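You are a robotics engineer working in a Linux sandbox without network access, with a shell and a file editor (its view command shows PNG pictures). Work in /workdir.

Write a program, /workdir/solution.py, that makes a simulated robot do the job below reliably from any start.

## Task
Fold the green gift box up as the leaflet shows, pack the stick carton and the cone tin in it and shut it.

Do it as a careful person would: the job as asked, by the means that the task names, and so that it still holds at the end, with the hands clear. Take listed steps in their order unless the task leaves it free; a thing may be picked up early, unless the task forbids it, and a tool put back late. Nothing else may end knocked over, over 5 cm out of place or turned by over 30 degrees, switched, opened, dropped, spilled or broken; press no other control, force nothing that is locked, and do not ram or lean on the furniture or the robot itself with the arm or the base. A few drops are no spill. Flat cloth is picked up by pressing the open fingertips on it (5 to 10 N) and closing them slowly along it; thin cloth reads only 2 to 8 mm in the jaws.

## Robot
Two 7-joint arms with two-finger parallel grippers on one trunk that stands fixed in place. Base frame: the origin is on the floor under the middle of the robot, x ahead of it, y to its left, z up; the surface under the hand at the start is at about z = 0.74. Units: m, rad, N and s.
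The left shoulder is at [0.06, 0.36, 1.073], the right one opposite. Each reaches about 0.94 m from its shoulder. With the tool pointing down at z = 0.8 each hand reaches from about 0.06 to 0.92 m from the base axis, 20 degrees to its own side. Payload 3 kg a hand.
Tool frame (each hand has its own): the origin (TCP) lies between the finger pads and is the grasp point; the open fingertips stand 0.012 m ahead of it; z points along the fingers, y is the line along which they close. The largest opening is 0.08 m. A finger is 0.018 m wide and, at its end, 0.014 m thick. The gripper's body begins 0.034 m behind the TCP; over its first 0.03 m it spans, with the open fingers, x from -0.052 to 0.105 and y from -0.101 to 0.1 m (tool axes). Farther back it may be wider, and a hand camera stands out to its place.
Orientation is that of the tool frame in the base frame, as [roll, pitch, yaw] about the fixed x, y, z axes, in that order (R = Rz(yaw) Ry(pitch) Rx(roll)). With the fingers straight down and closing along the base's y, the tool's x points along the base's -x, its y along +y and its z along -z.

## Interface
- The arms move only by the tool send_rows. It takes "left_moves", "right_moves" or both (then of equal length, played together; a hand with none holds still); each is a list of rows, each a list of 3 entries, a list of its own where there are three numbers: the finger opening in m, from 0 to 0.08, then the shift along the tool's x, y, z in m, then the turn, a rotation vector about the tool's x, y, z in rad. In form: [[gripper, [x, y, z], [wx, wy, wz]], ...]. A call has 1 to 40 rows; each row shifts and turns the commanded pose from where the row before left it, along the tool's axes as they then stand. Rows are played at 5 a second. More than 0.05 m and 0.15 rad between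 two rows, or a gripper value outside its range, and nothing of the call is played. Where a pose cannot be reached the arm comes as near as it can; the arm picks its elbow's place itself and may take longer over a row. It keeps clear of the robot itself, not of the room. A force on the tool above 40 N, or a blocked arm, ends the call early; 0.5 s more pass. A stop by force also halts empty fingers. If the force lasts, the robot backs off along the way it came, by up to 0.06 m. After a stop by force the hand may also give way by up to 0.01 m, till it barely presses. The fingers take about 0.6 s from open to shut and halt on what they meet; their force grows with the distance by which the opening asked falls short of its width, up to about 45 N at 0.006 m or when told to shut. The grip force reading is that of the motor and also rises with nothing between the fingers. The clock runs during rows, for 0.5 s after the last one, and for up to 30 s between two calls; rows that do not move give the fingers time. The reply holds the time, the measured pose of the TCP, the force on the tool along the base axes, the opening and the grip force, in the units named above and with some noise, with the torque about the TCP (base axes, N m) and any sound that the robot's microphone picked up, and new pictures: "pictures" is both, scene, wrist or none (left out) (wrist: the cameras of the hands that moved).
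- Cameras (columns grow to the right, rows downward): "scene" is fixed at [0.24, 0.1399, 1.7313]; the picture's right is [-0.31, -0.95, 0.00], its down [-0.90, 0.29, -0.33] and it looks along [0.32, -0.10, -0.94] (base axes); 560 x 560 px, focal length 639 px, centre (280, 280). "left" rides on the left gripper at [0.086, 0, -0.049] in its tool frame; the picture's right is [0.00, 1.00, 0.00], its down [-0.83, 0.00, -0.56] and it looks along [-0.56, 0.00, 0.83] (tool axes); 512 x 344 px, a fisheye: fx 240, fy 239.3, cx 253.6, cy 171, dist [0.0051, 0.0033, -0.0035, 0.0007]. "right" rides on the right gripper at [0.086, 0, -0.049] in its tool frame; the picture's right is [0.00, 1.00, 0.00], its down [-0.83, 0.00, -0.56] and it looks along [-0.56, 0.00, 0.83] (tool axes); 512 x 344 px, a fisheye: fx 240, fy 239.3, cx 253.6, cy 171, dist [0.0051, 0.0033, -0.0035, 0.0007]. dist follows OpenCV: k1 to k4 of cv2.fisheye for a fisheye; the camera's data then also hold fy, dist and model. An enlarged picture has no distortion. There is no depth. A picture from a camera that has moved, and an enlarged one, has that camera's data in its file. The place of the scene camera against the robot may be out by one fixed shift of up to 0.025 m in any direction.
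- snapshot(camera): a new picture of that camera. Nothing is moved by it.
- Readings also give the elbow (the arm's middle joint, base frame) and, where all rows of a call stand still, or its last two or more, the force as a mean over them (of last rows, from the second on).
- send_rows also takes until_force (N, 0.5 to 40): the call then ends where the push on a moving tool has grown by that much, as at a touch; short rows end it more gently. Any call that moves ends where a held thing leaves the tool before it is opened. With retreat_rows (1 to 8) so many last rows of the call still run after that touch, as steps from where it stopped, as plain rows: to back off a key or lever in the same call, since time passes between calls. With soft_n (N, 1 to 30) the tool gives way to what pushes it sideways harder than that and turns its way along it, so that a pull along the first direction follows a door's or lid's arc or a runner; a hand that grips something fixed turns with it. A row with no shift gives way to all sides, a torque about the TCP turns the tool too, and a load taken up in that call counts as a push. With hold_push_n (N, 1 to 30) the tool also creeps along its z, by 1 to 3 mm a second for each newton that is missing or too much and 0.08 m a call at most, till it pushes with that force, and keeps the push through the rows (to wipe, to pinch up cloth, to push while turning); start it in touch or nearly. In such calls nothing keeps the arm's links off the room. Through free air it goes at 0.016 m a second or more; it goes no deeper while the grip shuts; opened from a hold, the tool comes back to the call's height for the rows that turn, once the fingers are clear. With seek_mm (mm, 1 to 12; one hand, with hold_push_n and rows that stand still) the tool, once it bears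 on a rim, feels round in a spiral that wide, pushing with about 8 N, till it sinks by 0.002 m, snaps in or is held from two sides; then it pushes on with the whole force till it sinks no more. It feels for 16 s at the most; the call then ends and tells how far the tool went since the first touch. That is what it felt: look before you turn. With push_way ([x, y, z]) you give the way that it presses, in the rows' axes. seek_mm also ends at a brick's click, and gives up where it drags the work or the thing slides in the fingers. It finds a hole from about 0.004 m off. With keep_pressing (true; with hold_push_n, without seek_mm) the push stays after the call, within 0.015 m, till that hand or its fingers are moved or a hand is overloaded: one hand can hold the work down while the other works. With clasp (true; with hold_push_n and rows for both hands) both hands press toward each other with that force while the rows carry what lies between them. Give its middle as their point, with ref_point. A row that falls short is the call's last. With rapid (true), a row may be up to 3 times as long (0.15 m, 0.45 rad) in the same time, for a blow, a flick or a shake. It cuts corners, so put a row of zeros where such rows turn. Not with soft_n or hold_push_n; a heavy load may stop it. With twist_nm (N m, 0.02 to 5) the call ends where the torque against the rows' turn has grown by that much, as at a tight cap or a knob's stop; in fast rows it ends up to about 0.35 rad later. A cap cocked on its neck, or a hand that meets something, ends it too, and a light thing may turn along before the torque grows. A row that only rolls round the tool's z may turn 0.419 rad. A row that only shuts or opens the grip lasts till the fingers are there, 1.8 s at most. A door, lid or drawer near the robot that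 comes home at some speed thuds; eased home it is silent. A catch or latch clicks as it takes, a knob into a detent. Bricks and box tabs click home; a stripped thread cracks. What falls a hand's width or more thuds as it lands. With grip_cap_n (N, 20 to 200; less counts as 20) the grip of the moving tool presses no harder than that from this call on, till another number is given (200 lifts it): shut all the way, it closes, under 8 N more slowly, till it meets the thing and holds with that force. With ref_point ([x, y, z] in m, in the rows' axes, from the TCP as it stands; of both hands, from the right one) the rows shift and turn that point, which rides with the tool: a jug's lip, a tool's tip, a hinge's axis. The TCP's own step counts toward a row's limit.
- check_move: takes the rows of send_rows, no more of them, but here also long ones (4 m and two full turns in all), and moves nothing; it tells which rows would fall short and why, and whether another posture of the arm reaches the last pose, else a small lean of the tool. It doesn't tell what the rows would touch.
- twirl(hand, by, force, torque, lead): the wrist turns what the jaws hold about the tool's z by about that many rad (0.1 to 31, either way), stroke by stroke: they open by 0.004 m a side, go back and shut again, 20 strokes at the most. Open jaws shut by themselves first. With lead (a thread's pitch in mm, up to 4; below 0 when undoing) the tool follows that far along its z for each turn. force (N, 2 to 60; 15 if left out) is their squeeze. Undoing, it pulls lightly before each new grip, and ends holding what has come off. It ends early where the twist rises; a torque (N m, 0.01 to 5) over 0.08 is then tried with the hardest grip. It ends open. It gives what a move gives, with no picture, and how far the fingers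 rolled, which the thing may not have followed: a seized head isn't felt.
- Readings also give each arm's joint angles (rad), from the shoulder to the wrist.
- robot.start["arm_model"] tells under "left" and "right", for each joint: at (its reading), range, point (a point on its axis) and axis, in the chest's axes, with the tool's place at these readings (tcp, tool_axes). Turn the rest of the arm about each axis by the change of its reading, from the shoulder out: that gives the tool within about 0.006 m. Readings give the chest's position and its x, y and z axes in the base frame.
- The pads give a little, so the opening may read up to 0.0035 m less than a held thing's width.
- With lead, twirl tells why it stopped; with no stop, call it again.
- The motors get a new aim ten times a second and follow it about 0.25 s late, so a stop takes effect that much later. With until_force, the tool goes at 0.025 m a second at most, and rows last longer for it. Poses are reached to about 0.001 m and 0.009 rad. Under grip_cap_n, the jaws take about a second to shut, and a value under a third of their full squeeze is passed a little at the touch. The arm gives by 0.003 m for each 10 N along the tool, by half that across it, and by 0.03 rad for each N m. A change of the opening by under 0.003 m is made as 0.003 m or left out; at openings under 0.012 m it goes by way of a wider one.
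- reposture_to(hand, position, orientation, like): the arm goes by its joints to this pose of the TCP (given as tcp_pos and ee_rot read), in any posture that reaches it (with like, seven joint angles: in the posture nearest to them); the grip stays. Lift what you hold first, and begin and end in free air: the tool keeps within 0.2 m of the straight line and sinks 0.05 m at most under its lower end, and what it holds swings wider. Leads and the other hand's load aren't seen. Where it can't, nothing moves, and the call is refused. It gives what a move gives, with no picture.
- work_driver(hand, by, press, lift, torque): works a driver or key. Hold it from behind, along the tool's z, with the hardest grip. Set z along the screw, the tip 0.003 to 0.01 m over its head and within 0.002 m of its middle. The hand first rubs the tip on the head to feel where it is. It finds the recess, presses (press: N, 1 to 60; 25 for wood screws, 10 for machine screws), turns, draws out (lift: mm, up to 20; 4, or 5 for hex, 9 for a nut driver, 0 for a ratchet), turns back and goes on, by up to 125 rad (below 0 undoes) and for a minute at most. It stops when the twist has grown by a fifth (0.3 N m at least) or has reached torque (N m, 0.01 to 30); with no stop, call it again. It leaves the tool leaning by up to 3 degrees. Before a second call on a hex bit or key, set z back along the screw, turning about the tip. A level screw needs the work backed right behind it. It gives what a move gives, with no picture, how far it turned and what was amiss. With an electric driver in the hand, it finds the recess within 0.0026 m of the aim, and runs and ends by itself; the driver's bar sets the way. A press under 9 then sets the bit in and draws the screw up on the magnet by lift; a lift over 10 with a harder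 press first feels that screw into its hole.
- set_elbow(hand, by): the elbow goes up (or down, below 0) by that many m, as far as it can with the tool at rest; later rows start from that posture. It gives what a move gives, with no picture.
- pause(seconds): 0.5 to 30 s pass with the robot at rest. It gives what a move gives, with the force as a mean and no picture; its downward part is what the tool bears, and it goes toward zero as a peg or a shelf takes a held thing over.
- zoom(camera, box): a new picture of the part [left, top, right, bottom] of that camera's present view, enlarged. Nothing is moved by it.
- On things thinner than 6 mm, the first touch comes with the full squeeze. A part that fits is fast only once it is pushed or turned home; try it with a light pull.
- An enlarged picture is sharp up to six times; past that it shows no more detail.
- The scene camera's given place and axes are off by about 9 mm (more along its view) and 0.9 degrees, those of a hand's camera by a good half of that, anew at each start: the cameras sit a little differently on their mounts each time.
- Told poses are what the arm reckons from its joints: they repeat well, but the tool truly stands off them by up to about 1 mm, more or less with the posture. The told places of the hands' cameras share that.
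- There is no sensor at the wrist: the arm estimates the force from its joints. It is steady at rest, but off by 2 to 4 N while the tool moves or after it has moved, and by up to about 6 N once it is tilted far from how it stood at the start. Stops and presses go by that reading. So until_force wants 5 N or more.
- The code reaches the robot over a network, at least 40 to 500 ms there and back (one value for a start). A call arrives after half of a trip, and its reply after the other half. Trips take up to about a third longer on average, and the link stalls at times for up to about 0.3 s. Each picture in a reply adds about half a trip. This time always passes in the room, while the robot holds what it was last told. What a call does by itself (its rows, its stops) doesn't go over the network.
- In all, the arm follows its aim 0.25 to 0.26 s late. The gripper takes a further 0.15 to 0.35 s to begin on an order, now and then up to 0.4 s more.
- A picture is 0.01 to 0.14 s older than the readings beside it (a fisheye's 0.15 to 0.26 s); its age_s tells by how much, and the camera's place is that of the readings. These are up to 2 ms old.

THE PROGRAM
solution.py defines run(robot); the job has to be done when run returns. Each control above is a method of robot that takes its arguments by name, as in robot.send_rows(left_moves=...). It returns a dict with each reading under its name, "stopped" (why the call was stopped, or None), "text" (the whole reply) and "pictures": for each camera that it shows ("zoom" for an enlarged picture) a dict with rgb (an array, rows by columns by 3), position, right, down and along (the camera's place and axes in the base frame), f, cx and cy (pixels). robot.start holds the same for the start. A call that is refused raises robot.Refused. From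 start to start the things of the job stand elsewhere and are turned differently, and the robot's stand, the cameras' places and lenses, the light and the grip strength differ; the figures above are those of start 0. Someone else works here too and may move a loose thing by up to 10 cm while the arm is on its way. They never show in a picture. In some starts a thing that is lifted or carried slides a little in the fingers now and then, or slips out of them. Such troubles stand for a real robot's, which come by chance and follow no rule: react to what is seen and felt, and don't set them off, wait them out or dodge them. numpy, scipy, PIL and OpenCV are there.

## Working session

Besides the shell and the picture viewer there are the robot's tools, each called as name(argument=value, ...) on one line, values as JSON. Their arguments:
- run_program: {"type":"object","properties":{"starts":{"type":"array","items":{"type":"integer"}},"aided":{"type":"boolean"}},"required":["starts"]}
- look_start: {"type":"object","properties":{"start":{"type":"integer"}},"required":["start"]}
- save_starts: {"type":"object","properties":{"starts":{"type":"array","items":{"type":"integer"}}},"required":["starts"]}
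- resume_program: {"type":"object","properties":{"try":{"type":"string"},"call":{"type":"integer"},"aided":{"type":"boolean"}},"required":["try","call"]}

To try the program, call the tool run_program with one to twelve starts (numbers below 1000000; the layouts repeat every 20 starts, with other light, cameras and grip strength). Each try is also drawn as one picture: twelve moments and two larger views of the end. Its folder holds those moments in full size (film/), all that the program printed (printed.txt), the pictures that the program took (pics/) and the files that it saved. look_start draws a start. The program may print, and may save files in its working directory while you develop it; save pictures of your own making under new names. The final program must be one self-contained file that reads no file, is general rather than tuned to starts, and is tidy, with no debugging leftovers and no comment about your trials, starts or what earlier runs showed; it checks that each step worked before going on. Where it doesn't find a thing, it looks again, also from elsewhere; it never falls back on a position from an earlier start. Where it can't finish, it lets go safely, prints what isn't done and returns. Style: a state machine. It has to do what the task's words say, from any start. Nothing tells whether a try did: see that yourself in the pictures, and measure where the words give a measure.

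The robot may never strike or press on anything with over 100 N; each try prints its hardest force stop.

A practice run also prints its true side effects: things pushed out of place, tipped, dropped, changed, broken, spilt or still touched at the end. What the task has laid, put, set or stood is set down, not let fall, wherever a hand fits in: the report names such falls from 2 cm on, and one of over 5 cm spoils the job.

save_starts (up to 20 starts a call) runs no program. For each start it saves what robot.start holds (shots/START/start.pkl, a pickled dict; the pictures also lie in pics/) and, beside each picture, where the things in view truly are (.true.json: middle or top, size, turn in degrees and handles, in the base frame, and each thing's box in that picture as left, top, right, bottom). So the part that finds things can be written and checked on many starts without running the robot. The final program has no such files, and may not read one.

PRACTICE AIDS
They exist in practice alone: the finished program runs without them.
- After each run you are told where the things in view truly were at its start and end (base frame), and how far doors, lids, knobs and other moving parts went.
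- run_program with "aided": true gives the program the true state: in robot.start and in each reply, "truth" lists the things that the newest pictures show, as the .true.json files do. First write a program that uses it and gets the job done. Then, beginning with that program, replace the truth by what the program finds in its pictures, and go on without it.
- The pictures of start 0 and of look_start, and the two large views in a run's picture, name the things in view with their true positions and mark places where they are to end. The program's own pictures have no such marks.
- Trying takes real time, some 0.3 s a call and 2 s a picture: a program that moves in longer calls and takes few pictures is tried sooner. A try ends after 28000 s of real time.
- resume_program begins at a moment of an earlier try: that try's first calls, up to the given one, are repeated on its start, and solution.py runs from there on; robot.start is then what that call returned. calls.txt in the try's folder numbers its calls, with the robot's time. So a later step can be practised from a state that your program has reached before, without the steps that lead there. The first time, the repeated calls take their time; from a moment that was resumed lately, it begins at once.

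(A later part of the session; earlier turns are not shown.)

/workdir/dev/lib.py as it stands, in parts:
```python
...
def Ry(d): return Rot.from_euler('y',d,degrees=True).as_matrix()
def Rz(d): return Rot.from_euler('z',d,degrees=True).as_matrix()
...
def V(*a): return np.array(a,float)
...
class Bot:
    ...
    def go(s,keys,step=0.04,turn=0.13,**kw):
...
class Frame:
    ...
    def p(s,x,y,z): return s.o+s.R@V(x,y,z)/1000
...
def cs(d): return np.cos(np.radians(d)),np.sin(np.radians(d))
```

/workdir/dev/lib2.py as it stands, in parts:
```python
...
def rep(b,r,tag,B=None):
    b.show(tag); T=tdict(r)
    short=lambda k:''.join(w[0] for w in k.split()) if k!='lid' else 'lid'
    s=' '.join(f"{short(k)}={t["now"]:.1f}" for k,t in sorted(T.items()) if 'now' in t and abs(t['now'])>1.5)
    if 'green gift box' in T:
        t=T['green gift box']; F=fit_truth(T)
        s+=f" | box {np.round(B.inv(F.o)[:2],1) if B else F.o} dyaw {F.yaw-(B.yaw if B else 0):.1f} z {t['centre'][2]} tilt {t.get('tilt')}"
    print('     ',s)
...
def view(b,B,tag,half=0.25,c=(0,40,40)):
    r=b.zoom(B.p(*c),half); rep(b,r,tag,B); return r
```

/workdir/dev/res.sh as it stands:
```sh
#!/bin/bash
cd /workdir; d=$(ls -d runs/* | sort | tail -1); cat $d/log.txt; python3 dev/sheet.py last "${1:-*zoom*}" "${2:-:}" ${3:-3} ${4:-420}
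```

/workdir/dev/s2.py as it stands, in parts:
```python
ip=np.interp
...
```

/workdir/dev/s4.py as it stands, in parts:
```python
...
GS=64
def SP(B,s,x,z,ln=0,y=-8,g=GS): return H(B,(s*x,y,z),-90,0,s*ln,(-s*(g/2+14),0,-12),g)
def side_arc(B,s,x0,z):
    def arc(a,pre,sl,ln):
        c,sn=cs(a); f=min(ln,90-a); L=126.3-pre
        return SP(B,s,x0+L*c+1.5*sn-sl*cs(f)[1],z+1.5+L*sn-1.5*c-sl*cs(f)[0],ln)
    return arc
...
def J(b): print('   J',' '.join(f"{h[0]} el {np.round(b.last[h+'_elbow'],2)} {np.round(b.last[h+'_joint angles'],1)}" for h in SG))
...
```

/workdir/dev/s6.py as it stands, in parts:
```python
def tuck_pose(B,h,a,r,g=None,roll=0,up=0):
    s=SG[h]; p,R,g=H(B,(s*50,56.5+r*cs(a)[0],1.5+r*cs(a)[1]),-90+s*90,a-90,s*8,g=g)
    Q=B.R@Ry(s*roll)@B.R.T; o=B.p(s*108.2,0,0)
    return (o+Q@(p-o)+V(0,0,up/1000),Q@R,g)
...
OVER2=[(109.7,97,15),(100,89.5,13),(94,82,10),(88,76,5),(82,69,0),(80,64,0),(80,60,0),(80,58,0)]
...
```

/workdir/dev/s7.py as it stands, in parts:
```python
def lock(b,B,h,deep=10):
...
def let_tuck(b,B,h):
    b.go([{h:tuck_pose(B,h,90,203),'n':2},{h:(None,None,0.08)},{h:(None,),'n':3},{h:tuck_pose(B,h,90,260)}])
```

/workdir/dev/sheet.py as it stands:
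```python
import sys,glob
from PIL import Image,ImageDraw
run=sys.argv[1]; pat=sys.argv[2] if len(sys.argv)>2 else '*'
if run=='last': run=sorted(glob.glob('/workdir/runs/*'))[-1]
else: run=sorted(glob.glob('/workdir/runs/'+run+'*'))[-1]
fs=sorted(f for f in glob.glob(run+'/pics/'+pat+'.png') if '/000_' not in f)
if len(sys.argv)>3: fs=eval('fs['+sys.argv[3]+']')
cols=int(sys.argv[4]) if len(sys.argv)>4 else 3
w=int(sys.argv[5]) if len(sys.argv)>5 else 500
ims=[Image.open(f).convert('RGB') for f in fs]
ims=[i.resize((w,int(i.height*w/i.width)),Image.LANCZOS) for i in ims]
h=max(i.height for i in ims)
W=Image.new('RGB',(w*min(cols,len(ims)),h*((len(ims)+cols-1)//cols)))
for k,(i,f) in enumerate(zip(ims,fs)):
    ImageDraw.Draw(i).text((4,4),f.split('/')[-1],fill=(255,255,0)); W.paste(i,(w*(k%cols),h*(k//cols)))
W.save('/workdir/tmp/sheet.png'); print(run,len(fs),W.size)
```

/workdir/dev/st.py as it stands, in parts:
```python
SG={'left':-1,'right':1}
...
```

resume_program(try="062_start3", call=134, aided=true)

```text
start 3: the program ran to its end; ended at 408 s after 26 calls; force stops 0; side effects: none; picture: runs/063_start3/film.png
truly, at the start (base frame, m): green gift box middle [0.414, 0.024, 0.741], turned -93.0 degrees; stick carton middle [0.451, 0.382, 0.749], turned -108.0 degrees; green gift box inside top [0.418, 0.023, 0.743], turned -93.0 degrees; cone tin middle [0.603, -0.231, 0.749], turned 101.0 degrees; green gift box right lid wing middle [0.581, -0.104, 0.741], turned to 0.0 degrees (shut 90.0, open 0.0); green gift box right back ear middle [0.493, -0.11, 0.741], turned to 0.0 degrees (shut 90.0, open 0.0); green gift box right outer wall middle [0.407, -0.115, 0.741], turned to 0.0 degrees (shut 90.0, open 0.0); green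 gift box right wall top middle [0.405, -0.149, 0.741], turned to 0.0 degrees (shut 90.0, open 0.0); green gift box lid middle [0.586, 0.015, 0.741], turned to -0.0 degrees (shut 90.0, open 0.0); green gift box back wall middle [0.501, 0.019, 0.741], turned to -0.0 degrees (shut 90.0, open 0.0); green gift box right inner wall middle [0.404, -0.182, 0.741], turned to 0.0 degrees (shut 90.0, open 0.0); green gift box tuck flap middle [0.668, 0.011, 0.741], turned to -0.0 degrees (shut 90.0, open 0.0); green gift box left lid wing middle [0.593, 0.134, 0.741], turned to 0.0 degrees (shut 90.0, open 0.0); green gift box left back ear middle [0.506, 0.149, 0.741], turned to 0.0 degrees (shut 90.0, open 0.0); leaflet middle [0.818, -0.014, 0.873], turned -94.0 degrees; green gift box left inner wall middle [0.424, 0.23, 0.741], turned to 0.0 degrees (shut 90.0, open 0.0)
truly, at the end (base frame, m): green gift box middle [0.481, 0.059, 0.741], turned -90.0 degrees; stick carton middle [0.699, 0.421, 0.749], turned 179.0 degrees; green gift box inside top [0.485, 0.059, 0.743], turned -90.0 degrees; cone tin middle [0.603, -0.231, 0.749], turned 101.0 degrees; green gift box right lid wing middle [0.537, -0.061, 0.858], turned to 0.1 degrees (shut 90.0, open 0.0); green gift box right front ear middle [0.448, -0.052, 0.771], turned to 75.9 degrees (shut 90.0, open 0.0); green gift box right back ear middle [0.514, -0.054, 0.771], turned to 71.4 degrees (shut 90.0, open 0.0); green gift box tuck flap middle [0.536, 0.059, 0.939], turned to -0.8 degrees (shut 90.0, open 0.0); green gift box right outer wall middle [0.481, -0.08, 0.743], turned to 3.5 degrees (shut 90.0, open 0.0); green gift box right wall top middle [0.481, -0.114, 0.746], turned to 14.9 degrees (shut 90.0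, open 0.0); green gift box lid middle [0.537, 0.059, 0.857], turned to 1.3 degrees (shut 90.0, open 0.0); green gift box right inner wall middle [0.481, -0.146, 0.756], turned to -1.2 degrees (shut 90.0, open 0.0); green gift box front wall middle [0.424, 0.059, 0.772], turned to 88.3 degrees (shut 90.0, open 0.0); green gift box back wall middle [0.538, 0.059, 0.772], turned to 89.7 degrees (shut 90.0, open 0.0); green gift box left lid wing middle [0.537, 0.178, 0.858], turned to -0.1 degrees (shut 90.0, open 0.0); green gift box left wall top middle [0.481, 0.164, 0.803], turned to 88.2 degrees (shut 90.0, open 0.0)
truly, parts that move: green gift box right lid wing turns from 90 (shut) to 0 (open) degrees: 0 at the start, 0 to 0.1 on the way, 0.1 at the end; green gift box right back ear turns from 90 (shut) to 0 (open) degrees: 0 at the start, 0 to 72.5 on the way, 71.4 at the end; green gift box right outer wall turns from 90 (shut) to 0 (open) degrees: 0 at the start, 0 to 19.8 on the way, 3.5 at the end; green gift box right wall top turns from 90 (shut) to 0 (open) degrees: 0 at the start, 0 to 23.5 on the way, 14.9 at the end; green gift box lid turns from 90 (shut) to 0 (open) degrees: -0 at the start, -0 to 5 on the way, 1.3 at the end; green gift box back wall turns from 90 (shut) to 0 (open) degrees: -0 at the start, -0 to 89.7 on the way, 89.7 at the end; green gift box right inner wall turns from 90 (shut) to 0 (open) degrees: 0 at the start, -1.3 to 13.3 on the way, -1.2 at the end; green gift box tuck flap turns from 90 (shut) to 0 (open) degrees: -0 at the start, -1.3 to 0.2 on the way, -0.8 at the end
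```

```bash
cd /workdir/dev; ./res.sh '*t' : 5 280
```

```text
[palm] t=345.7 l: e=[ 0.7 -0.8  4.6] a=0.6 F=[-4.4 -0.1 11. ] w=30.0 r: e=[ 0.9 -0.2  2.6] a=0.5 F=[1.7 0.2 5.3] w=2.7 ey=-0.26
      bw=89.1 fw=87.9 lfe=90.0 liw=97.8 low=90.4 lwt=81.5 rbe=71.1 rfe=75.6 | box [-0.2  0.4] dyaw -0.2 z 0.741 tilt 0
[palm2] t=347.7 l: e=[ 0.9 -1.4  7.9] a=0.7 F=[-4.6  0.9 19.6] w=30.0 r: e=[ 0.8 -0.2  2.6] a=0.6 F=[1.6 0.1 5.5] w=2.7 ey=-0.26
      bw=89.1 fw=87.9 lfe=90.0 liw=91.6 low=90.4 lwt=88.8 rbe=71.1 rfe=75.6 | box [-0.4  0.4] dyaw -0.3 z 0.741 tilt 0
[open] t=350.0 l: e=[-0.1  0.1  0.2] a=0.4 F=[ 1.2 -1.  -1.6] w=49.9 r: e=[ 1.2 -0.2  2.6] a=0.4 F=[ 0.3 -1.1  5.7] w=2.7 ey=-0.26
      bw=89.1 fw=87.9 lfe=89.5 liw=91.0 low=89.5 lwt=88.3 rbe=71.1 rfe=75.6 | box [-0.5  0.3] dyaw -0.4 z 0.742 tilt 0
repost  [ 0.3 -0.1  0.   2.6  0.   0.7 -0.7] [ 0.11 -0.34  1.39]
[tuck held] t=365.9 l: e=[ 0.5 -0.4  4.3] a=0.4 F=[1.8 0.6 5.7] w=2.7 r: e=[-0.3  0.3  0.4] a=0.0 F=[-0.7  1.1 -0.6] w=80.0 ey=-0.34
   J l el [0.17 0.32 1.38] [ 0.1  0.1  0.4  2.3  0.1  0.7 -1.2] r el [ 0.11 -0.34  1.4 ] [ 0.3 -0.1  0.   2.6  0.   0.7 -0.7]
[held] t=365.9 l: e=[ 0.5 -0.4  4.3] a=0.4 F=[1.8 0.6 5.7] w=2.7 r: e=[-0.3  0.3  0.4] a=0.0 F=[-0.7  1.1 -0.6] w=80.0 ey=-0.34
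      bw=89.2 fw=87.9 lfe=89.5 liw=91.0 low=89.5 lwt=88.3 | box [1.  0.3] dyaw 0.1 z 0.742 tilt 0
[edge] t=371.3 l: e=[ 0.2 -0.2  0.5] a=0.8 F=[-0.4  0.1 -1.8] w=2.7 r: e=[ 0.7 -0.3  0.3] a=0.2 F=[ 0.1 -0.4 -0.4] w=64.0 ey=-0.29
      bw=89.2 liw=91.0 lwt=88.3 rbe=71.1 rfe=75.6 | box [-2.7  1.7] dyaw 0.2 z 0.747 tilt 2
[down] t=373.9 l: e=[1.4 1.4 5.1] a=0.3 F=[1.2 9.1 7.5] w=2.7 r: e=[ 0.5 -0.7  0. ] a=0.2 F=[-1.8 -2.7 -1.4] w=63.6 ey=-0.29
      bw=89.4 liw=91.0 lwt=88.3 rbe=71.1 rfe=75.6 riw=3.0 row=4.5 rwt=3.4 | box [-2.2  1.7] dyaw -0.3 z 0.742 tilt 0
[side 38] t=378.0 l: e=[ 1.4 -0.7  4.1] a=0.5 F=[-0.1  2.6  5.9] w=2.7 r: e=[ 0.1 -0.1 -0.3] a=0.4 F=[-0.7  0.5 -1.4] w=64.0 ey=-0.39
      bw=86.8 lbe=89.5 lwt=88.3 lid=5.0 rbe=72.5 rfe=75.7 riw=13.3 row=19.8 rwt=23.5 | box [0.9 1.2] dyaw -0.1 z 0.742 tilt 0
[side 89] t=380.8 l: e=[ 1.2 -0.8  4.2] a=0.5 F=[1.6 1.4 5.6] w=2.7 r: e=[0.6 0.2 0.7] a=0.5 F=[ 0.5  0.7 -0.4] w=64.0 ey=-0.34
      bw=88.3 fw=87.7 lwt=88.3 lid=2.8 rbe=71.4 rfe=75.9 row=3.4 rwt=14.9 | box [1.2 1.3] dyaw -0.1 z 0.741 tilt 0
[over (80, 64, 0)] t=384.5 l: e=[ 1.1 -1.   4.2] a=0.4 F=[1.5 0.3 4.4] w=2.7 r: e=[ 1.2  0.1 -0.5] a=0.4 F=[0.6 0.6 0.4] w=64.0 ey=-0.28
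      bw=88.7 fw=87.7 lwt=88.3 lid=2.2 rbe=71.4 rfe=75.9 row=3.4 rwt=14.9 | box [1.5 1.4] dyaw -0.3 z 0.742 tilt 0
[over (80, 58, 0)] t=386.1 l: e=[ 1.2 -1.   4.2] a=0.4 F=[1.8 0.4 4.2] w=2.7 r: e=[ 1.3 -0.3 -0.6] a=0.4 F=[0.6 0.4 0.7] w=64.0 ey=-0.28
      bw=88.8 fw=87.7 lwt=88.3 lid=2.1 rbe=71.4 rfe=75.9 row=3.4 rwt=14.9 | box [1.5 1.4] dyaw -0.3 z 0.741 tilt 0
[over (58, 40, 0)] t=388.6 l: e=[ 1.2 -1.   4.2] a=0.4 F=[1.7 0.6 4.5] w=2.7 r: e=[ 0.8  0.2 -0.4] a=0.4 F=[-0.3  1.2  1. ] w=64.0 ey=-0.26
      bw=88.8 fw=87.8 lwt=88.3 lid=2.0 rbe=71.4 rfe=75.9 row=3.4 rwt=14.9 | box [1.5 1.4] dyaw -0.3 z 0.741 tilt 0
[over (58, 24, 0)] t=390.4 l: e=[ 1.1 -1.   4.2] a=0.4 F=[1.4 0.2 4.9] w=2.7 r: e=[ 0.6 -0.2  0.1] a=0.4 F=[ 0.2  1.9 -0.8] w=64.0 ey=-0.26
      bw=88.9 fw=87.8 lwt=88.3 lid=2.0 rbe=71.4 rfe=75.9 row=3.4 rwt=14.9 | box [1.5 1.4] dyaw -0.3 z 0.741 tilt 0
[20] t=392.6 l: e=[ 1.1 -1.   4.2] a=0.4 F=[1.6 0.4 4.1] w=2.7 r: e=[ 1.3 -0.1 -0.4] a=0.5 F=[-0.8  1.   0.2] w=19.9 ey=-0.26
      bw=88.9 fw=87.8 lwt=88.3 lid=1.9 rbe=71.4 rfe=85.7 row=3.4 rwt=14.9 | box [1.5 1.4] dyaw -0.3 z 0.741 tilt 0
[shut] t=394.7 l: e=[ 1.2 -0.8  4.2] a=0.6 F=[1.4 1.2 5.1] w=2.7 r: e=[ 0.8 -0.9 -0.4] a=0.2 F=[-0.7 -2.3  0.5] w=2.7 ey=-0.26
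      bw=89.2 fw=88.2 lwt=88.2 lid=2.0 rbe=71.4 rfe=91.3 row=3.4 rwt=14.9 | box [0.7 2.3] dyaw -0.6 z 0.741 tilt 0
[loose] t=396.7 l: e=[ 1.2 -0.8  4.2] a=0.6 F=[1.1 1.4 5.7] w=2.7 r: e=[ 0.8  0.1 -0.4] a=0.4 F=[0.1 0.3 0.1] w=12.9 ey=-0.26
      bw=89.3 fw=88.3 lwt=88.2 lid=2.0 rbe=71.4 rfe=86.0 row=3.4 rwt=14.9 | box [0.7 2.3] dyaw -0.6 z 0.742 tilt 0
[palm] t=399.2 l: e=[ 1.2 -0.8  4.2] a=0.6 F=[1.  0.9 5.1] w=2.7 r: e=[ 1.2  0.3 -0.3] a=0.4 F=[ 0.5  0.9 -0.2] w=12.9 ey=-0.25
      bw=89.3 fw=88.3 lwt=88.2 lid=1.9 rbe=71.4 rfe=86.4 row=3.4 rwt=14.9 | box [0.7 2.3] dyaw -0.6 z 0.742 tilt 0
[palm2] t=401.2 l: e=[ 1.2 -0.9  4.2] a=0.6 F=[1.1 0.9 5.3] w=2.7 r: e=[ 1.2  0.4 -0.1] a=0.4 F=[0.  0.2 0.1] w=12.9 ey=-0.25
      bw=89.3 fw=88.3 lwt=88.2 lid=1.8 rbe=71.4 rfe=86.5 row=3.4 rwt=14.9 | box [0.7 2.3] dyaw -0.6 z 0.741 tilt 0
[open] t=403.5 l: e=[ 1.2 -0.9  4.2] a=0.5 F=[-1.1  1.5  7. ] w=2.7 r: e=[ 1.  -0.4 -0.9] a=0.5 F=[-0.4  0.2 -1.1] w=49.5 ey=-0.28
      bw=89.5 fw=88.3 lwt=88.2 lid=1.6 rbe=71.4 rfe=75.9 row=3.4 rwt=14.9 | box [1.  2.4] dyaw -0.8 z 0.742 tilt 0
   J l el [0.17 0.32 1.38] [ 0.1  0.1  0.4  2.3  0.1  0.7 -1.2] r el [ 0.22 -0.28  1.35] [ 0.3  0.3  0.3  2.3 -0.2  0.5  0.8]
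[done] t=406.9 l: e=[-0.4 -0.2  0.8] a=0.2 F=[0.6 0.4 0.5] w=79.6 r: e=[ 1.1 -0.2 -0.9] a=0.4 F=[-0.5  1.   0.6] w=49.5 ey=-0.28
      bw=89.7 fw=88.3 lwt=88.2 rbe=71.4 rfe=75.9 row=3.5 rwt=14.9 | box [1.2 1.3] dyaw -0.1 z 0.741 tilt 0
/workdir/runs/063_start3 21 (1400, 940)
```

```bash
cd /workdir/dev; cat >> s7.py <<'E'
def raise_side(b,B,h):
    s=SG[h]; P=lambda x,z,ln=0: SP(B,s,x,z,ln); o='left' if s>0 else 'right'; T=lambda r,roll=0,up=0: tuck_pose(B,o,90,r,0,roll,up)
    def M(tag,ks): rep(b,b.go(ks,pictures='wrist'),tag,B)
    arc=side_arc(B,s,108.2,0)
    def A(a): return arc(a,ip(a,[12,30,50,89],[0.8,1.8,3,3]),ip(a,[12,30,89],[24,22,26]),ip(a,[12,20,30,45,60,89],[15,22,30,38,32,15]))
    M('edge',[{h:P(255,90,10)},{h:P(250,15,15),o:T(203,6.5,2)},{h:P(245,4,15),'n':2},{h:A(12),'n':4},{h:(None,)}])
    M('down',[{o:T(203),'n':6},{o:T(199.5),'n':2},{o:(None,)}])
    for S in ([13,15,17,20,23,26,30],[34,39,44,50],[56,63,70,77,84,89]): M(f'side {S[-1]}',[{h:A(a)} for a in S+S[-1:]])
def fold_over(b,B,h):
    s=SG[h]; P=lambda x,z,ln=0: SP(B,s,x,z,ln)
    def M(tag,ks): rep(b,b.go(ks,pictures='wrist'),tag,B)
    for S in (OVER2[:6],OVER2[6:],[(70,55,0),(62,50,0),(58,40,0),(58,28,0),(58,24,0)]):
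        M(f'over {S[-1]}',[{h:P(*k),'step':0.006} for k in S+S[-1:]])
E
cat > e33.py <<'E'
def run(robot):
    b=Bot(robot); b.strict=True; b.g['left']=0.0; B=Frame((0.48,0.06),-90)
    b.cmd['left']=tuck_pose(B,'left',90,199.5)[:2]
    try:
        raise_side(b,B,'right'); fold_over(b,B,'right'); lock(b,B,'right'); J(b)
        let_tuck(b,B,'left'); view(b,B,'done')
    except Abort: view(b,B,'abort')
E
./mk.sh st.py s2.py s3.py s4.py s5.py s6.py s7.py e33.py; grep -n ' 36[56]\.' ../runs/063*/calls.txt
```

```text
142:142 365.9 s send_rows
143:143 366.3 s snapshot
```

resume_program(try="063_start3", call=143, aided=true)

```text
start 3: the program ran to its end; ended at 371 s after 3 calls; force stops 1, the hardest at 40 N; side effects: gift mailer flap is still touched; picture: runs/064_start3/film.png
truly, at the start (base frame, m): green gift box middle [0.414, 0.024, 0.741], turned -93.0 degrees; stick carton middle [0.451, 0.382, 0.749], turned -108.0 degrees; green gift box inside top [0.418, 0.023, 0.743], turned -93.0 degrees; cone tin middle [0.603, -0.231, 0.749], turned 101.0 degrees; green gift box right lid wing middle [0.581, -0.104, 0.741], turned to 0.0 degrees (shut 90.0, open 0.0); green gift box right back ear middle [0.493, -0.11, 0.741], turned to 0.0 degrees (shut 90.0, open 0.0); green gift box right outer wall middle [0.407, -0.115, 0.741], turned to 0.0 degrees (shut 90.0, open 0.0); green gift box right wall top middle [0.405, -0.149, 0.741], turned to 0.0 degrees (shut 90.0, open 0.0); green gift box lid middle [0.586, 0.015, 0.741], turned to -0.0 degrees (shut 90.0, open 0.0); green gift box back wall middle [0.501, 0.019, 0.741], turned to -0.0 degrees (shut 90.0, open 0.0); green gift box right inner wall middle [0.404, -0.182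, 0.741], turned to 0.0 degrees (shut 90.0, open 0.0); green gift box tuck flap middle [0.668, 0.011, 0.741], turned to -0.0 degrees (shut 90.0, open 0.0); green gift box left lid wing middle [0.593, 0.134, 0.741], turned to 0.0 degrees (shut 90.0, open 0.0); green gift box left back ear middle [0.506, 0.149, 0.741], turned to 0.0 degrees (shut 90.0, open 0.0); leaflet middle [0.818, -0.014, 0.873], turned -94.0 degrees; green gift box left inner wall middle [0.424, 0.23, 0.741], turned to 0.0 degrees (shut 90.0, open 0.0)
truly, at the end (base frame, m): green gift box middle [0.48, 0.061, 0.752], turned -90.0 degrees; stick carton middle [0.699, 0.421, 0.749], turned 179.0 degrees; green gift box inside top [0.484, 0.061, 0.753], turned -90.0 degrees; cone tin middle [0.603, -0.231, 0.749], turned 101.0 degrees; green gift box tuck flap middle [0.536, 0.079, 0.949], turned to -0.2 degrees (shut 90.0, open 0.0); green gift box right inner wall middle [0.482, -0.144, 0.771], turned to 0.1 degrees (shut 90.0, open 0.0); green gift box lid middle [0.537, 0.072, 0.868], turned to 0.6 degrees (shut 90.0, open 0.0); green gift box left lid wing middle [0.536, 0.191, 0.858], turned to -0.1 degrees (shut 90.0, open 0.0); green gift box right wall top middle [0.482, -0.111, 0.768], turned to 0.2 degrees (shut 90.0, open 0.0); green gift box right outer wall middle [0.481, -0.077, 0.765], turned to 0.3 degrees (shut 90.0, open 0.0); green gift box left wall top middle [0.479, 0.171, 0.803], turned to 88.3 degrees (shut 90.0, open 0.0); green gift box back wall middle [0.537, 0.064, 0.783], turned to 89.2 degrees (shut 90.0, open 0.0); green gift box right front ear middle [0.448, -0.047, 0.791], turned to 75.6 degrees (shut 90.0, open 0.0); green gift box right back ear middle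 [0.514, -0.049, 0.792], turned to 71.1 degrees (shut 90.0, open 0.0); green gift box right lid wing middle [0.538, -0.047, 0.879], turned to 0.1 degrees (shut 90.0, open 0.0); green gift box left outer wall middle [0.479, 0.172, 0.773], turned to 89.5 degrees (shut 90.0, open 0.0)
truly, parts that move: green gift box right lid wing turns from 90 (shut) to 0 (open) degrees: 0 at the start, 0 to 0.1 on the way, 0.1 at the end; green gift box right back ear turns from 90 (shut) to 0 (open) degrees: 0 at the start, 0 to 71.1 on the way, 71.1 at the end; green gift box right outer wall turns from 90 (shut) to 0 (open) degrees: 0 at the start, 0 to 0.3 on the way, 0.3 at the end; green gift box right wall top turns from 90 (shut) to 0 (open) degrees: 0 at the start, 0 to 0.2 on the way, 0.2 at the end; green gift box lid turns from 90 (shut) to 0 (open) degrees: -0 at the start, -0 to 1.3 on the way, 0.6 at the end; green gift box back wall turns from 90 (shut) to 0 (open) degrees: -0 at the start, -0 to 89.2 on the way, 89.2 at the end; green gift box right inner wall turns from 90 (shut) to 0 (open) degrees: 0 at the start, 0 to 0.1 on the way, 0.1 at the end; green gift box tuck flap turns from 90 (shut) to 0 (open) degrees: -0 at the start, -0.3 to 0.2 on the way, -0.2 at the end
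```

```bash
cd /workdir/dev; ./res.sh '*right' : 5 280 | sed 's/ l: e=.* r: e=/ r: e=/'
```

```text
NOTE stopped in row 13 (right hand): the force on the tool passed its limit at 40 N (the readings are from after the stop); the commanded pose is now the measured one
[ABORT] t=369.8 r: e=[0. 0. 0.] a=0.0 F=[-6.7  1.  10.4] w=64.0 ey=-0.32
[abort] t=369.8 r: e=[0. 0. 0.] a=0.0 F=[-6.7  1.  10.4] w=64.0 ey=-0.32
      bw=89.2 low=89.5 lwt=88.3 rbe=71.1 rfe=75.6 | box [-1.2  0.4] dyaw 0.3 z 0.752 tilt 5
/workdir/runs/064_start3 2 (560, 188)
```

```bash
cd /workdir/dev; python3 - <<'E'
s=open('s7.py').read()
a=s.index('def raise_side'); c=s.index('def fold_over')
s=s[:a]+'''def raise_side(b,B,h):
    s=SG[h]; P=lambda x,z,ln=0,g=0: SP(B,s,x,z,ln,g=g); o='left' if s>0 else 'right'; T=lambda r,roll=0,up=0: tuck_pose(B,o,90,r,0,roll,up)
    def M(tag,ks): rep(b,b.go(ks,pictures='wrist'),tag,B)
    def A(a):
        pre,sl,ln=ip(a,[15,30,50,89],[0.8,1.5,3,3]),ip(a,[15,30,89],[22,22,26]),ip(a,[15,22,30,45,60,89],[16,25,32,38,32,15])
        c,sn=cs(a); f=min(ln,90-a); L=126.3-pre
        return P(108.2+L*c+1.5*sn-sl*cs(f)[1],1.5+L*sn-1.5*c-sl*cs(f)[0],ln,ip(a,[56,77],[0,GS]))
    M('edge',[{h:P(255,90,10)},{h:P(250,22,16),o:T(203,7,2)},{h:P(245,12,16),'n':2},{h:A(15),'n':4},{h:(None,)}])
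    M('down',[{o:T(203),'n':6},{o:T(199.5),'n':2},{o:(None,)}])
    for S in ([16,18,20,23,26,30],[34,39,44,50],[56,63,70,77,84,89]): M(f'side {S[-1]}',[{h:A(a)} for a in S+S[-1:]])
'''+s[c:]
open('s7.py','w').write(s)
E
./mk.sh st.py s2.py s3.py s4.py s5.py s6.py s7.py e33.py
```

```text
(no output)
```

resume_program(try="063_start3", call=143, aided=true)

```text
start 3: the program ran to its end; ended at 407 s after 17 calls; force stops 0; side effects: none; picture: runs/065_start3/film.png
truly, at the start (base frame, m): green gift box middle [0.414, 0.024, 0.741], turned -93.0 degrees; stick carton middle [0.451, 0.382, 0.749], turned -108.0 degrees; green gift box inside top [0.418, 0.023, 0.743], turned -93.0 degrees; cone tin middle [0.603, -0.231, 0.749], turned 101.0 degrees; green gift box right lid wing middle [0.581, -0.104, 0.741], turned to 0.0 degrees (shut 90.0, open 0.0); green gift box right back ear middle [0.493, -0.11, 0.741], turned to 0.0 degrees (shut 90.0, open 0.0); green gift box right outer wall middle [0.407, -0.115, 0.741], turned to 0.0 degrees (shut 90.0, open 0.0); green gift box right wall top middle [0.405, -0.149, 0.741], turned to 0.0 degrees (shut 90.0, open 0.0); green gift box lid middle [0.586, 0.015, 0.741], turned to -0.0 degrees (shut 90.0, open 0.0); green gift box back wall middle [0.501, 0.019, 0.741], turned to -0.0 degrees (shut 90.0, open 0.0); green gift box right inner wall middle [0.404, -0.182, 0.741], turned to 0.0 degrees (shut 90.0, open 0.0); green gift box tuck flap middle [0.668, 0.011, 0.741], turned to -0.0 degrees (shut 90.0, open 0.0); green gift box left lid wing middle [0.593, 0.134, 0.741], turned to 0.0 degrees (shut 90.0, open 0.0); green gift box left back ear middle [0.506, 0.149, 0.741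], turned to 0.0 degrees (shut 90.0, open 0.0); leaflet middle [0.818, -0.014, 0.873], turned -94.0 degrees; green gift box left inner wall middle [0.424, 0.23, 0.741], turned to 0.0 degrees (shut 90.0, open 0.0)
truly, at the end (base frame, m): green gift box middle [0.481, 0.059, 0.741], turned -90.0 degrees; stick carton middle [0.699, 0.421, 0.749], turned 179.0 degrees; green gift box inside top [0.485, 0.059, 0.743], turned -90.0 degrees; cone tin middle [0.603, -0.231, 0.749], turned 101.0 degrees; green gift box right lid wing middle [0.538, -0.061, 0.858], turned to 0.1 degrees (shut 90.0, open 0.0); green gift box right front ear middle [0.449, -0.052, 0.77], turned to 75.9 degrees (shut 90.0, open 0.0); green gift box right inner wall middle [0.481, -0.103, 0.784], turned to 1.4 degrees (shut 90.0, open 0.0); green gift box right back ear middle [0.514, -0.054, 0.771], turned to 71.4 degrees (shut 90.0, open 0.0); green gift box tuck flap middle [0.537, 0.059, 0.939], turned to -0.5 degrees (shut 90.0, open 0.0); green gift box right outer wall middle [0.481, -0.08, 0.745], turned to 6.4 degrees (shut 90.0, open 0.0); green gift box right wall top middle [0.481, -0.11, 0.752], turned to 93.5 degrees (shut 90.0, open 0.0); green gift box lid middle [0.537, 0.059, 0.857], turned to 1.0 degrees (shut 90.0, open 0.0); green gift box front wall middle [0.424, 0.058, 0.772], turned to 90.8 degrees (shut 90.0, open 0.0); green gift box back wall middle [0.537, 0.059, 0.772], turned to 89.5 degrees (shut 90.0, open 0.0); green gift box left lid wing middle [0.537, 0.178, 0.858], turned to -0.1 degrees (shut 90.0, open 0.0); green gift box left wall top middle [0.48, 0.164, 0.803], turned to 88.1 degrees (shut 90.0, open 0.0)
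truly, parts that move: green gift box right lid wing turns from 90 (shut) to 0 (open) degrees: 0 at the start, 0 to 0.1 on the way, 0.1 at the end; green gift box right back ear turns from 90 (shut) to 0 (open) degrees: 0 at the start, 0 to 103 on the way, 71.4 at the end; green gift box right outer wall turns from 90 (shut) to 0 (open) degrees: 0 at the start, -1.3 to 21.2 on the way, 6.4 at the end; green gift box right wall top turns from 90 (shut) to 0 (open) degrees: 0 at the start, 0 to 157.7 on the way, 93.5 at the end; green gift box lid turns from 90 (shut) to 0 (open) degrees: -0 at the start, -0 to 5 on the way, 1 at the end; green gift box back wall turns from 90 (shut) to 0 (open) degrees: -0 at the start, -0 to 89.5 on the way, 89.5 at the end; green gift box right inner wall turns from 90 (shut) to 0 (open) degrees: 0 at the start, 0 to 14.1 on the way, 1.4 at the end; green gift box tuck flap turns from 90 (shut) to 0 (open) degrees: -0 at the start, -0.7 to 0.2 on the way, -0.5 at the end
```

```bash
cd /workdir/dev; ./res.sh '*right' : 5 280 | sed 's/ l: e=.* r: e=/ r: e=/'
```

```text
[edge] t=370.9 r: e=[ 1.  -0.3  0.2] a=0.4 F=[ 0.6 -1.  -0.2] w=0.0 ey=-0.31
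      bw=89.2 low=89.5 lwt=88.3 rbe=71.1 rfe=75.6 riw=1.6 row=2.8 rwt=1.8 | box [-7.7  1.9] dyaw 0.0 z 0.753 tilt 5
[down] t=373.9 r: e=[ 0.5 -0.7  0.2] a=0.3 F=[-1.3 -1.7  0.5] w=0.0 ey=-0.31
      bw=89.3 low=89.5 lwt=88.3 rbe=71.1 rfe=75.6 riw=3.7 row=6.7 rwt=4.2 | box [-4.   1.9] dyaw 0.0 z 0.743 tilt 1
[side 30] t=376.4 r: e=[ 0.6 -0.8  0.1] a=0.6 F=[-0.9 -0.2  0.8] w=0.0 ey=-0.34
      bw=89.3 lbe=89.5 lwt=88.3 rbe=71.1 rfe=75.6 riw=14.1 row=10.7 rwt=19.3 | box [-3.1  2.2] dyaw -0.1 z 0.743 tilt 1
[side 50] t=378.4 r: e=[ 0.6  0.3 -0.2] a=0.4 F=[ 1.6  0.1 -1.5] w=0.0 ey=-0.34
      bw=86.4 lbe=89.5 lwt=88.2 lid=5.0 rbe=72.6 rfe=75.9 riw=13.8 row=21.2 rwt=47.9 | box [1.  0.8] dyaw 0.1 z 0.742 tilt 0
[side 89] t=380.9 r: e=[0.7 0.2 0.3] a=0.4 F=[ 1.  -0.3  0.2] w=64.4 ey=-0.29
      bw=88.0 fw=87.7 lwt=88.2 lid=2.9 rbe=71.5 rfe=75.9 riw=6.2 row=15.0 rwt=53.7 | box [1.  0.7] dyaw 0.1 z 0.741 tilt 0
[over (80, 64, 0)] t=384.1 r: e=[ 1.1 -0.1  0.2] a=0.4 F=[0.3 0.4 0.3] w=64.4 ey=-0.25
      bw=88.3 fw=87.7 lwt=88.2 lid=2.3 rbe=71.4 rfe=75.9 riw=9.9 row=10.6 rwt=84.1 | box [1.  0.7] dyaw 0.1 z 0.741 tilt 0
[over (80, 58, 0)] t=385.8 r: e=[ 1.  -0.2  0.5] a=0.4 F=[-0.3 -0.6  0.2] w=64.4 ey=-0.24
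      bw=88.4 fw=87.8 lwt=88.2 lid=2.3 rbe=71.4 rfe=75.9 riw=9.3 row=7.0 rwt=89.1 | box [1.  0.7] dyaw 0.1 z 0.741 tilt 0
[over (58, 24, 0)] t=388.8 r: e=[1.4 0.6 0.7] a=0.4 F=[-0.4  1.1  2. ] w=64.4 ey=-0.22
      bw=88.5 fw=87.8 lwt=88.2 lid=2.1 rbe=84.9 rfe=84.9 riw=7.6 rwt=142.1 | box [1.  0.7] dyaw 0.1 z 0.741 tilt 0
[20] t=391.1 r: e=[1.3 0.1 0.6] a=0.4 F=[-0.6 -0.7  0.4] w=20.7 ey=-0.22
      bw=88.8 fw=88.0 lwt=88.2 lid=1.9 rbe=102.5 rfe=102.3 riw=7.3 row=5.1 rwt=153.2 | box [1.  1.3] dyaw -0.1 z 0.741 tilt 0
[shut] t=393.1 r: e=[1.3 0.8 1.4] a=0.5 F=[-1.3  4.   3.8] w=3.1 ey=-0.22
      bw=89.1 fw=87.8 lwt=88.1 lid=1.7 rbe=96.0 rfe=95.6 riw=10.9 rwt=150.9 | box [2.5 1.4] dyaw -0.3 z 0.742 tilt 0
[loose] t=395.2 r: e=[1.4 0.6 1.2] a=0.4 F=[0.6 0.9 3.2] w=13.3 ey=-0.22
      bw=89.2 fw=87.8 lwt=88.1 lid=1.8 rbe=97.4 rfe=97.2 riw=8.2 rwt=153.1 | box [3.  1.7] dyaw 0.1 z 0.741 tilt 0
[palm] t=397.6 r: e=[0.9 1.9 5.6] a=0.4 F=[-5.5  3.8 14.2] w=14.4 ey=-0.22
      bw=89.3 fw=90.4 lwt=88.1 lid=1.7 rbe=102.0 rfe=102.0 riw=8.0 rwt=157.7 | box [3.  1.7] dyaw 0.1 z 0.741 tilt 0
[palm2] t=399.7 r: e=[0.8 2.5 8.1] a=0.6 F=[-4.8  3.7 19.1] w=15.2 ey=-0.22
      bw=89.3 fw=91.3 lwt=88.1 lid=1.7 rbe=103.0 rfe=103.0 riw=9.9 rwt=157.3 | box [3.  1.7] dyaw 0.1 z 0.741 tilt 0
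[open] t=401.9 r: e=[ 0.2  0.1 -1. ] a=0.3 F=[1.1 0.6 0. ] w=50.3 ey=-0.25
      bw=89.4 fw=90.8 lwt=88.1 rbe=71.4 rfe=75.9 row=6.4 rwt=94.4 | box [3.  1.7] dyaw 0.1 z 0.742 tilt 0
   J l el [0.17 0.32 1.38] [ 0.1  0.1  0.4  2.3  0.1  0.7 -1.2] r el [ 0.2  -0.25  1.35] [ 0.7  0.3 -0.   2.3  0.   0.5  0.6]
[done] t=405.5 r: e=[1.2 0.1 0.1] a=0.3 F=[-0.5  2.5 -0.6] w=50.3 ey=-0.25
      bw=89.5 fw=90.8 lwt=88.1 rbe=71.4 rfe=75.9 row=6.4 rwt=93.5 | box [1.5 0.6] dyaw 0.3 z 0.741 tilt 0
/workdir/runs/065_start3 14 (1400, 564)
```

```bash
cd /workdir/dev; python3 - <<'E'
s=open('s7.py').read()
a=s.index('def raise_side'); c=s.index('def fold_over')
s=s[:a]+'''def side_pose(B,s,x,z,ln,turn,N,y=0):
    R=Ry(s*ln)@Rz(-90+s*turn)@np.diag([1.,-1.,-1.]); N=V(s*N[0],0,N[1])
    t=V(s*x,y,z)+9*np.sign(N@R[:,0])*R[:,0]*(abs(N@R[:,0])>1e-6)+14*np.sign(N@R[:,1])*R[:,1]*(abs(N@R[:,1])>1e-6); t[1]=y
    return (B.p(*(t-12*R[:,2])),B.R@R,0.0)
def raise_side(b,B,h):
    s=SG[h]; o='left' if s>0 else 'right'; T=lambda r,roll=0,up=0: tuck_pose(B,o,90,r,0,roll,up)
    P=lambda x,z,ln: side_pose(B,s,x,z,ln,90,(1,0))
    def M(tag,ks): rep(b,b.go(ks,pictures='wrist'),tag,B)
    def A(a):
        pre,sl,ln=ip(a,[14,30,50,89],[0.8,1.5,3,3]),ip(a,[14,30,89],[24,24,27]),ip(a,[14,22,30,45,65,89],[24,32,38,42,38,16])
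        c,sn=cs(a); f=min(ln,90-a); L=126.3-pre
        return side_pose(B,s,108.2+L*c+1.5*sn-sl*cs(f)[1],1.5+L*sn-1.5*c-sl*cs(f)[0],ln,ip(a,[56,86],[90,0]),(sn,-c) if a>50 else (1,0),ip(a,[56,86],[0,-8]))
    M('edge',[{h:P(255,90,15)},{h:P(245,22,24),o:T(203,7,2)},{h:P(240,10,24),'n':2},{h:A(14),'n':4},{h:(None,)}])
    M('down',[{o:T(203),'n':6},{o:T(199.5),'n':2},{o:(None,)}])
    for S in ([15,17,20,23,26,30],[34,39,44,50],[56,61,66,71,76,81,86,89]): M(f'side {S[-1]}',[{h:A(a)} for a in S+S[-1:]])
    M('opened',[{h:SP(B,s,*OVER2[0],g=g)} for g in np.linspace(8,GS,8)]+[{h:(None,),'n':2}])
'''+s[c:]
open('s7.py','w').write(s)
E
./mk.sh st.py s2.py s3.py s4.py s5.py s6.py s7.py e33.py
```

```text
(no output)
```

resume_program(try="063_start3", call=143, aided=true)

```text
start 3: the program ran to its end; ended at 412 s after 18 calls; force stops 0; side effects: none; picture: runs/066_start3/film.png
truly, at the start (base frame, m): green gift box middle [0.414, 0.024, 0.741], turned -93.0 degrees; stick carton middle [0.451, 0.382, 0.749], turned -108.0 degrees; green gift box inside top [0.418, 0.023, 0.743], turned -93.0 degrees; cone tin middle [0.603, -0.231, 0.749], turned 101.0 degrees; green gift box right lid wing middle [0.581, -0.104, 0.741], turned to 0.0 degrees (shut 90.0, open 0.0); green gift box right back ear middle [0.493, -0.11, 0.741], turned to 0.0 degrees (shut 90.0, open 0.0); green gift box right outer wall middle [0.407, -0.115, 0.741], turned to 0.0 degrees (shut 90.0, open 0.0); green gift box right wall top middle [0.405, -0.149, 0.741], turned to 0.0 degrees (shut 90.0, open 0.0); green gift box lid middle [0.586, 0.015, 0.741], turned to -0.0 degrees (shut 90.0, open 0.0); green gift box back wall middle [0.501, 0.019, 0.741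], turned to -0.0 degrees (shut 90.0, open 0.0); green gift box right inner wall middle [0.404, -0.182, 0.741], turned to 0.0 degrees (shut 90.0, open 0.0); green gift box tuck flap middle [0.668, 0.011, 0.741], turned to -0.0 degrees (shut 90.0, open 0.0); green gift box left lid wing middle [0.593, 0.134, 0.741], turned to 0.0 degrees (shut 90.0, open 0.0); green gift box left back ear middle [0.506, 0.149, 0.741], turned to 0.0 degrees (shut 90.0, open 0.0); leaflet middle [0.818, -0.014, 0.873], turned -94.0 degrees; green gift box left inner wall middle [0.424, 0.23, 0.741], turned to 0.0 degrees (shut 90.0, open 0.0)
truly, at the end (base frame, m): green gift box middle [0.482, 0.059, 0.741], turned -90.0 degrees; stick carton middle [0.699, 0.421, 0.749], turned 179.0 degrees; green gift box inside top [0.486, 0.059, 0.743], turned -90.0 degrees; cone tin middle [0.603, -0.231, 0.749], turned 101.0 degrees; green gift box right wall top middle [0.482, -0.047, 0.803], turned to 89.1 degrees (shut 90.0, open 0.0); green gift box right inner wall middle [0.482, -0.043, 0.773], turned to 90.3 degrees (shut 90.0, open 0.0); green gift box right lid wing middle [0.538, -0.061, 0.858], turned to 0.1 degrees (shut 90.0, open 0.0); green gift box right outer wall middle [0.482, -0.05, 0.772], turned to 89.5 degrees (shut 90.0, open 0.0); green gift box right front ear middle [0.451, -0.047, 0.771], turned to 89.5 degrees (shut 90.0, open 0.0); green gift box right back ear middle [0.514, -0.046, 0.771], turned to 89.5 degrees (shut 90.0, open 0.0); green gift box tuck flap middle [0.537, 0.059, 0.939], turned to -0.7 degrees (shut 90.0, open 0.0); green gift box lid middle [0.538, 0.059, 0.857], turned to 1.2 degrees (shut 90.0, open 0.0); green gift box front wall middle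 [0.425, 0.058, 0.772], turned to 89.3 degrees (shut 90.0, open 0.0); green gift box back wall middle [0.539, 0.059, 0.772], turned to 89.7 degrees (shut 90.0, open 0.0); green gift box left lid wing middle [0.538, 0.178, 0.858], turned to -0.1 degrees (shut 90.0, open 0.0); green gift box left wall top middle [0.482, 0.164, 0.803], turned to 88.0 degrees (shut 90.0, open 0.0)
truly, parts that move: green gift box right lid wing turns from 90 (shut) to 0 (open) degrees: 0 at the start, 0 to 0.1 on the way, 0.1 at the end; green gift box right back ear turns from 90 (shut) to 0 (open) degrees: 0 at the start, 0 to 90 on the way, 89.5 at the end; green gift box right outer wall turns from 90 (shut) to 0 (open) degrees: 0 at the start, 0 to 90.4 on the way, 89.5 at the end; green gift box right wall top turns from 90 (shut) to 0 (open) degrees: 0 at the start, 0 to 99.2 on the way, 89.1 at the end; green gift box lid turns from 90 (shut) to 0 (open) degrees: -0 at the start, -0 to 7.4 on the way, 1.2 at the end; green gift box back wall turns from 90 (shut) to 0 (open) degrees: -0 at the start, -0 to 89.7 on the way, 89.7 at the end; green gift box right inner wall turns from 90 (shut) to 0 (open) degrees: 0 at the start, 0 to 107.9 on the way, 90.3 at the end; green gift box tuck flap turns from 90 (shut) to 0 (open) degrees: -0 at the start, -1.6 to 0.2 on the way, -0.7 at the end
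```

```bash
cd /workdir/dev; ./res.sh '*right' : 5 280 | sed 's/ l: e=.* r: e=/ r: e=/'
```

```text
[edge] t=370.1 r: e=[ 0.9 -0.8 -0.1] a=0.3 F=[0.4 1.2 0.4] w=0.0 ey=-0.31
      bw=89.2 low=89.5 lwt=88.3 rbe=71.1 rfe=75.6 | box [-1.2  1.6] dyaw 0.2 z 0.755 tilt 7
[down] t=373.1 r: e=[ 1.  -0.9  0.2] a=0.3 F=[-0.7 -1.7  0. ] w=0.0 ey=-0.31
      bw=89.2 low=89.5 lwt=88.3 rbe=71.1 rfe=75.6 riw=5.8 row=9.7 rwt=6.4 | box [0.  1.1] dyaw 0.0 z 0.742 tilt 0
[side 30] t=375.6 r: e=[ 0.8 -0.9 -0. ] a=0.3 F=[ 0.8  0.8 -0.5] w=0.0 ey=-0.33
      bw=88.0 low=89.5 lwt=88.3 lid=2.9 rbe=71.8 rfe=75.6 riw=13.2 row=15.3 rwt=15.8 | box [0.7 0.9] dyaw -0.0 z 0.742 tilt 0
[side 50] t=377.6 r: e=[ 0.4 -1.3 -0.5] a=0.5 F=[ 2.2  1.3 -0.6] w=0.0 ey=-0.33
      bw=84.8 low=89.5 lwt=88.3 lid=7.4 rbe=74.3 rfe=77.0 riw=13.1 row=28.5 rwt=37.8 tf=-1.6 | box [0.7 0.1] dyaw -0.0 z 0.741 tilt 0
[side 89] t=382.9 r: e=[ 1.2 -0.1  0.2] a=0.5 F=[1.3 0.  1.7] w=0.0 ey=-0.27
      bw=88.4 fw=87.3 lwt=88.1 lid=2.2 rbe=87.8 rfe=87.5 riw=7.8 row=72.9 rwt=33.6 | box [1.  0.4] dyaw 0.2 z 0.741 tilt 0
[opened] t=385.9 r: e=[1.2 0.3 0. ] a=0.4 F=[-0.1  1.   1.5] w=63.6 ey=-0.28
      bw=88.5 fw=87.5 lwt=88.1 lid=1.9 rbe=88.4 rfe=88.2 riw=4.7 row=78.4 rwt=28.1 | box [1.  0.4] dyaw 0.2 z 0.741 tilt 0
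[over (80, 64, 0)] t=389.2 r: e=[ 1.7 -0.6  1. ] a=0.2 F=[-0.8 -3.1  5.1] w=63.2 ey=-0.23
      bw=88.6 fw=87.6 lwt=88.1 lid=1.8 rbe=90.0 rfe=90.0 riw=7.9 row=90.4 rwt=82.7 | box [1.  0.4] dyaw 0.2 z 0.741 tilt 0
[over (80, 58, 0)] t=390.8 r: e=[ 1.6 -0.2  2.7] a=0.2 F=[-2.  -1.   5.9] w=63.6 ey=-0.23
      bw=88.6 fw=87.6 lwt=88.1 lid=1.8 rbe=90.0 rfe=90.0 riw=8.3 row=90.4 rwt=99.1 | box [1.  0.4] dyaw 0.2 z 0.741 tilt 0
[over (58, 24, 0)] t=393.9 r: e=[1.4 0.2 0.3] a=0.2 F=[-0.9  1.3  0.9] w=64.0 ey=-0.21
      bw=88.7 fw=87.7 lwt=88.1 lid=1.7 rbe=89.8 rfe=89.8 riw=43.9 row=90.2 rwt=99.2 | box [1.  0.4] dyaw 0.2 z 0.741 tilt 0
[20] t=396.1 r: e=[ 1.3  0.2 -0.4] a=0.4 F=[-0.4  2.4  0.1] w=22.6 ey=-0.20
      bw=88.8 fw=87.7 lwt=88.1 lid=1.7 rbe=89.4 rfe=89.4 riw=64.1 row=89.0 rwt=97.0 | box [2.2 0.7] dyaw 0.6 z 0.742 tilt 0
[shut] t=398.8 r: e=[ 1.9 -2.1  1.8] a=0.4 F=[-1.5 -2.8  4. ] w=9.0 ey=-0.21
      bw=89.2 fw=87.5 lwt=88.0 lid=2.0 rbe=89.8 rfe=89.8 riw=107.9 row=90.3 rwt=72.2 | box [1.  2.3] dyaw -0.1 z 0.741 tilt 0
[loose] t=400.9 r: e=[ 1.3 -0.2 -0.2] a=0.4 F=[0.1 1.7 0.3] w=13.3 ey=-0.21
      bw=89.2 fw=87.5 lwt=88.0 lid=1.9 rbe=89.5 rfe=89.5 riw=100.7 row=89.6 rwt=78.5 | box [1.  2.3] dyaw -0.1 z 0.741 tilt 0
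NOTE heard: click, click
[palm] t=403.3 r: e=[1.3 0.7 4.6] a=0.6 F=[-5.6 -1.1 12.1] w=13.3 ey=-0.20
      bw=89.4 fw=89.1 lwt=88.0 lid=1.8 rbe=89.7 rfe=89.7 riw=98.3 row=90.2 rwt=81.0 | box [1.  2.3] dyaw -0.1 z 0.741 tilt 0
[palm2] t=405.4 r: e=[1.5 0.9 7.9] a=0.7 F=[-5.7 -2.1 20. ] w=13.7 ey=-0.20
      bw=89.5 fw=89.2 lwt=88.0 lid=1.7 rbe=89.6 rfe=89.6 riw=91.1 row=90.1 rwt=89.3 | box [1.  2.3] dyaw -0.1 z 0.741 tilt 0
[open] t=407.6 r: e=[ 0.8  0.  -0.8] a=0.5 F=[-0.9  1.1 -1.1] w=49.5 ey=-0.24
      bw=89.7 fw=89.2 lwt=88.0 rbe=89.5 rfe=89.5 riw=90.3 row=89.5 rwt=89.1 | box [1.  2.4] dyaw 0.2 z 0.742 tilt 0
   J l el [0.17 0.32 1.38] [ 0.1  0.1  0.4  2.3  0.1  0.7 -1.2] r el [ 0.19 -0.24  1.35] [ 0.9  0.3 -0.2  2.3  0.1  0.5  0.6]
[done] t=410.9 r: e=[ 1.1  0.1 -0.8] a=0.6 F=[-0.2  2.3 -0.3] w=49.5 ey=-0.24
      bw=89.7 fw=89.3 lwt=88.0 rbe=89.5 rfe=89.5 riw=90.3 row=89.5 rwt=89.1 | box [1.5 2.2] dyaw 0.1 z 0.741 tilt 0
/workdir/runs/066_start3 15 (1400, 564)
```

```bash
cd /workdir/dev; sed -i 's/pre,sl,ln=ip(a,\[14,30,50,89\],\[0.8,1.5,3,3\]),ip(a,\[14,30,89\],\[24,24,27\])/pre,sl,ln=1,ip(a,[14,30,45,70,89],[24,19,15,15,20])/' s7.py; grep -c '24,19,15' s7.py
./mk.sh st.py s2.py s3.py s4.py s5.py s6.py s7.py e33.py
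```

```text
1
```

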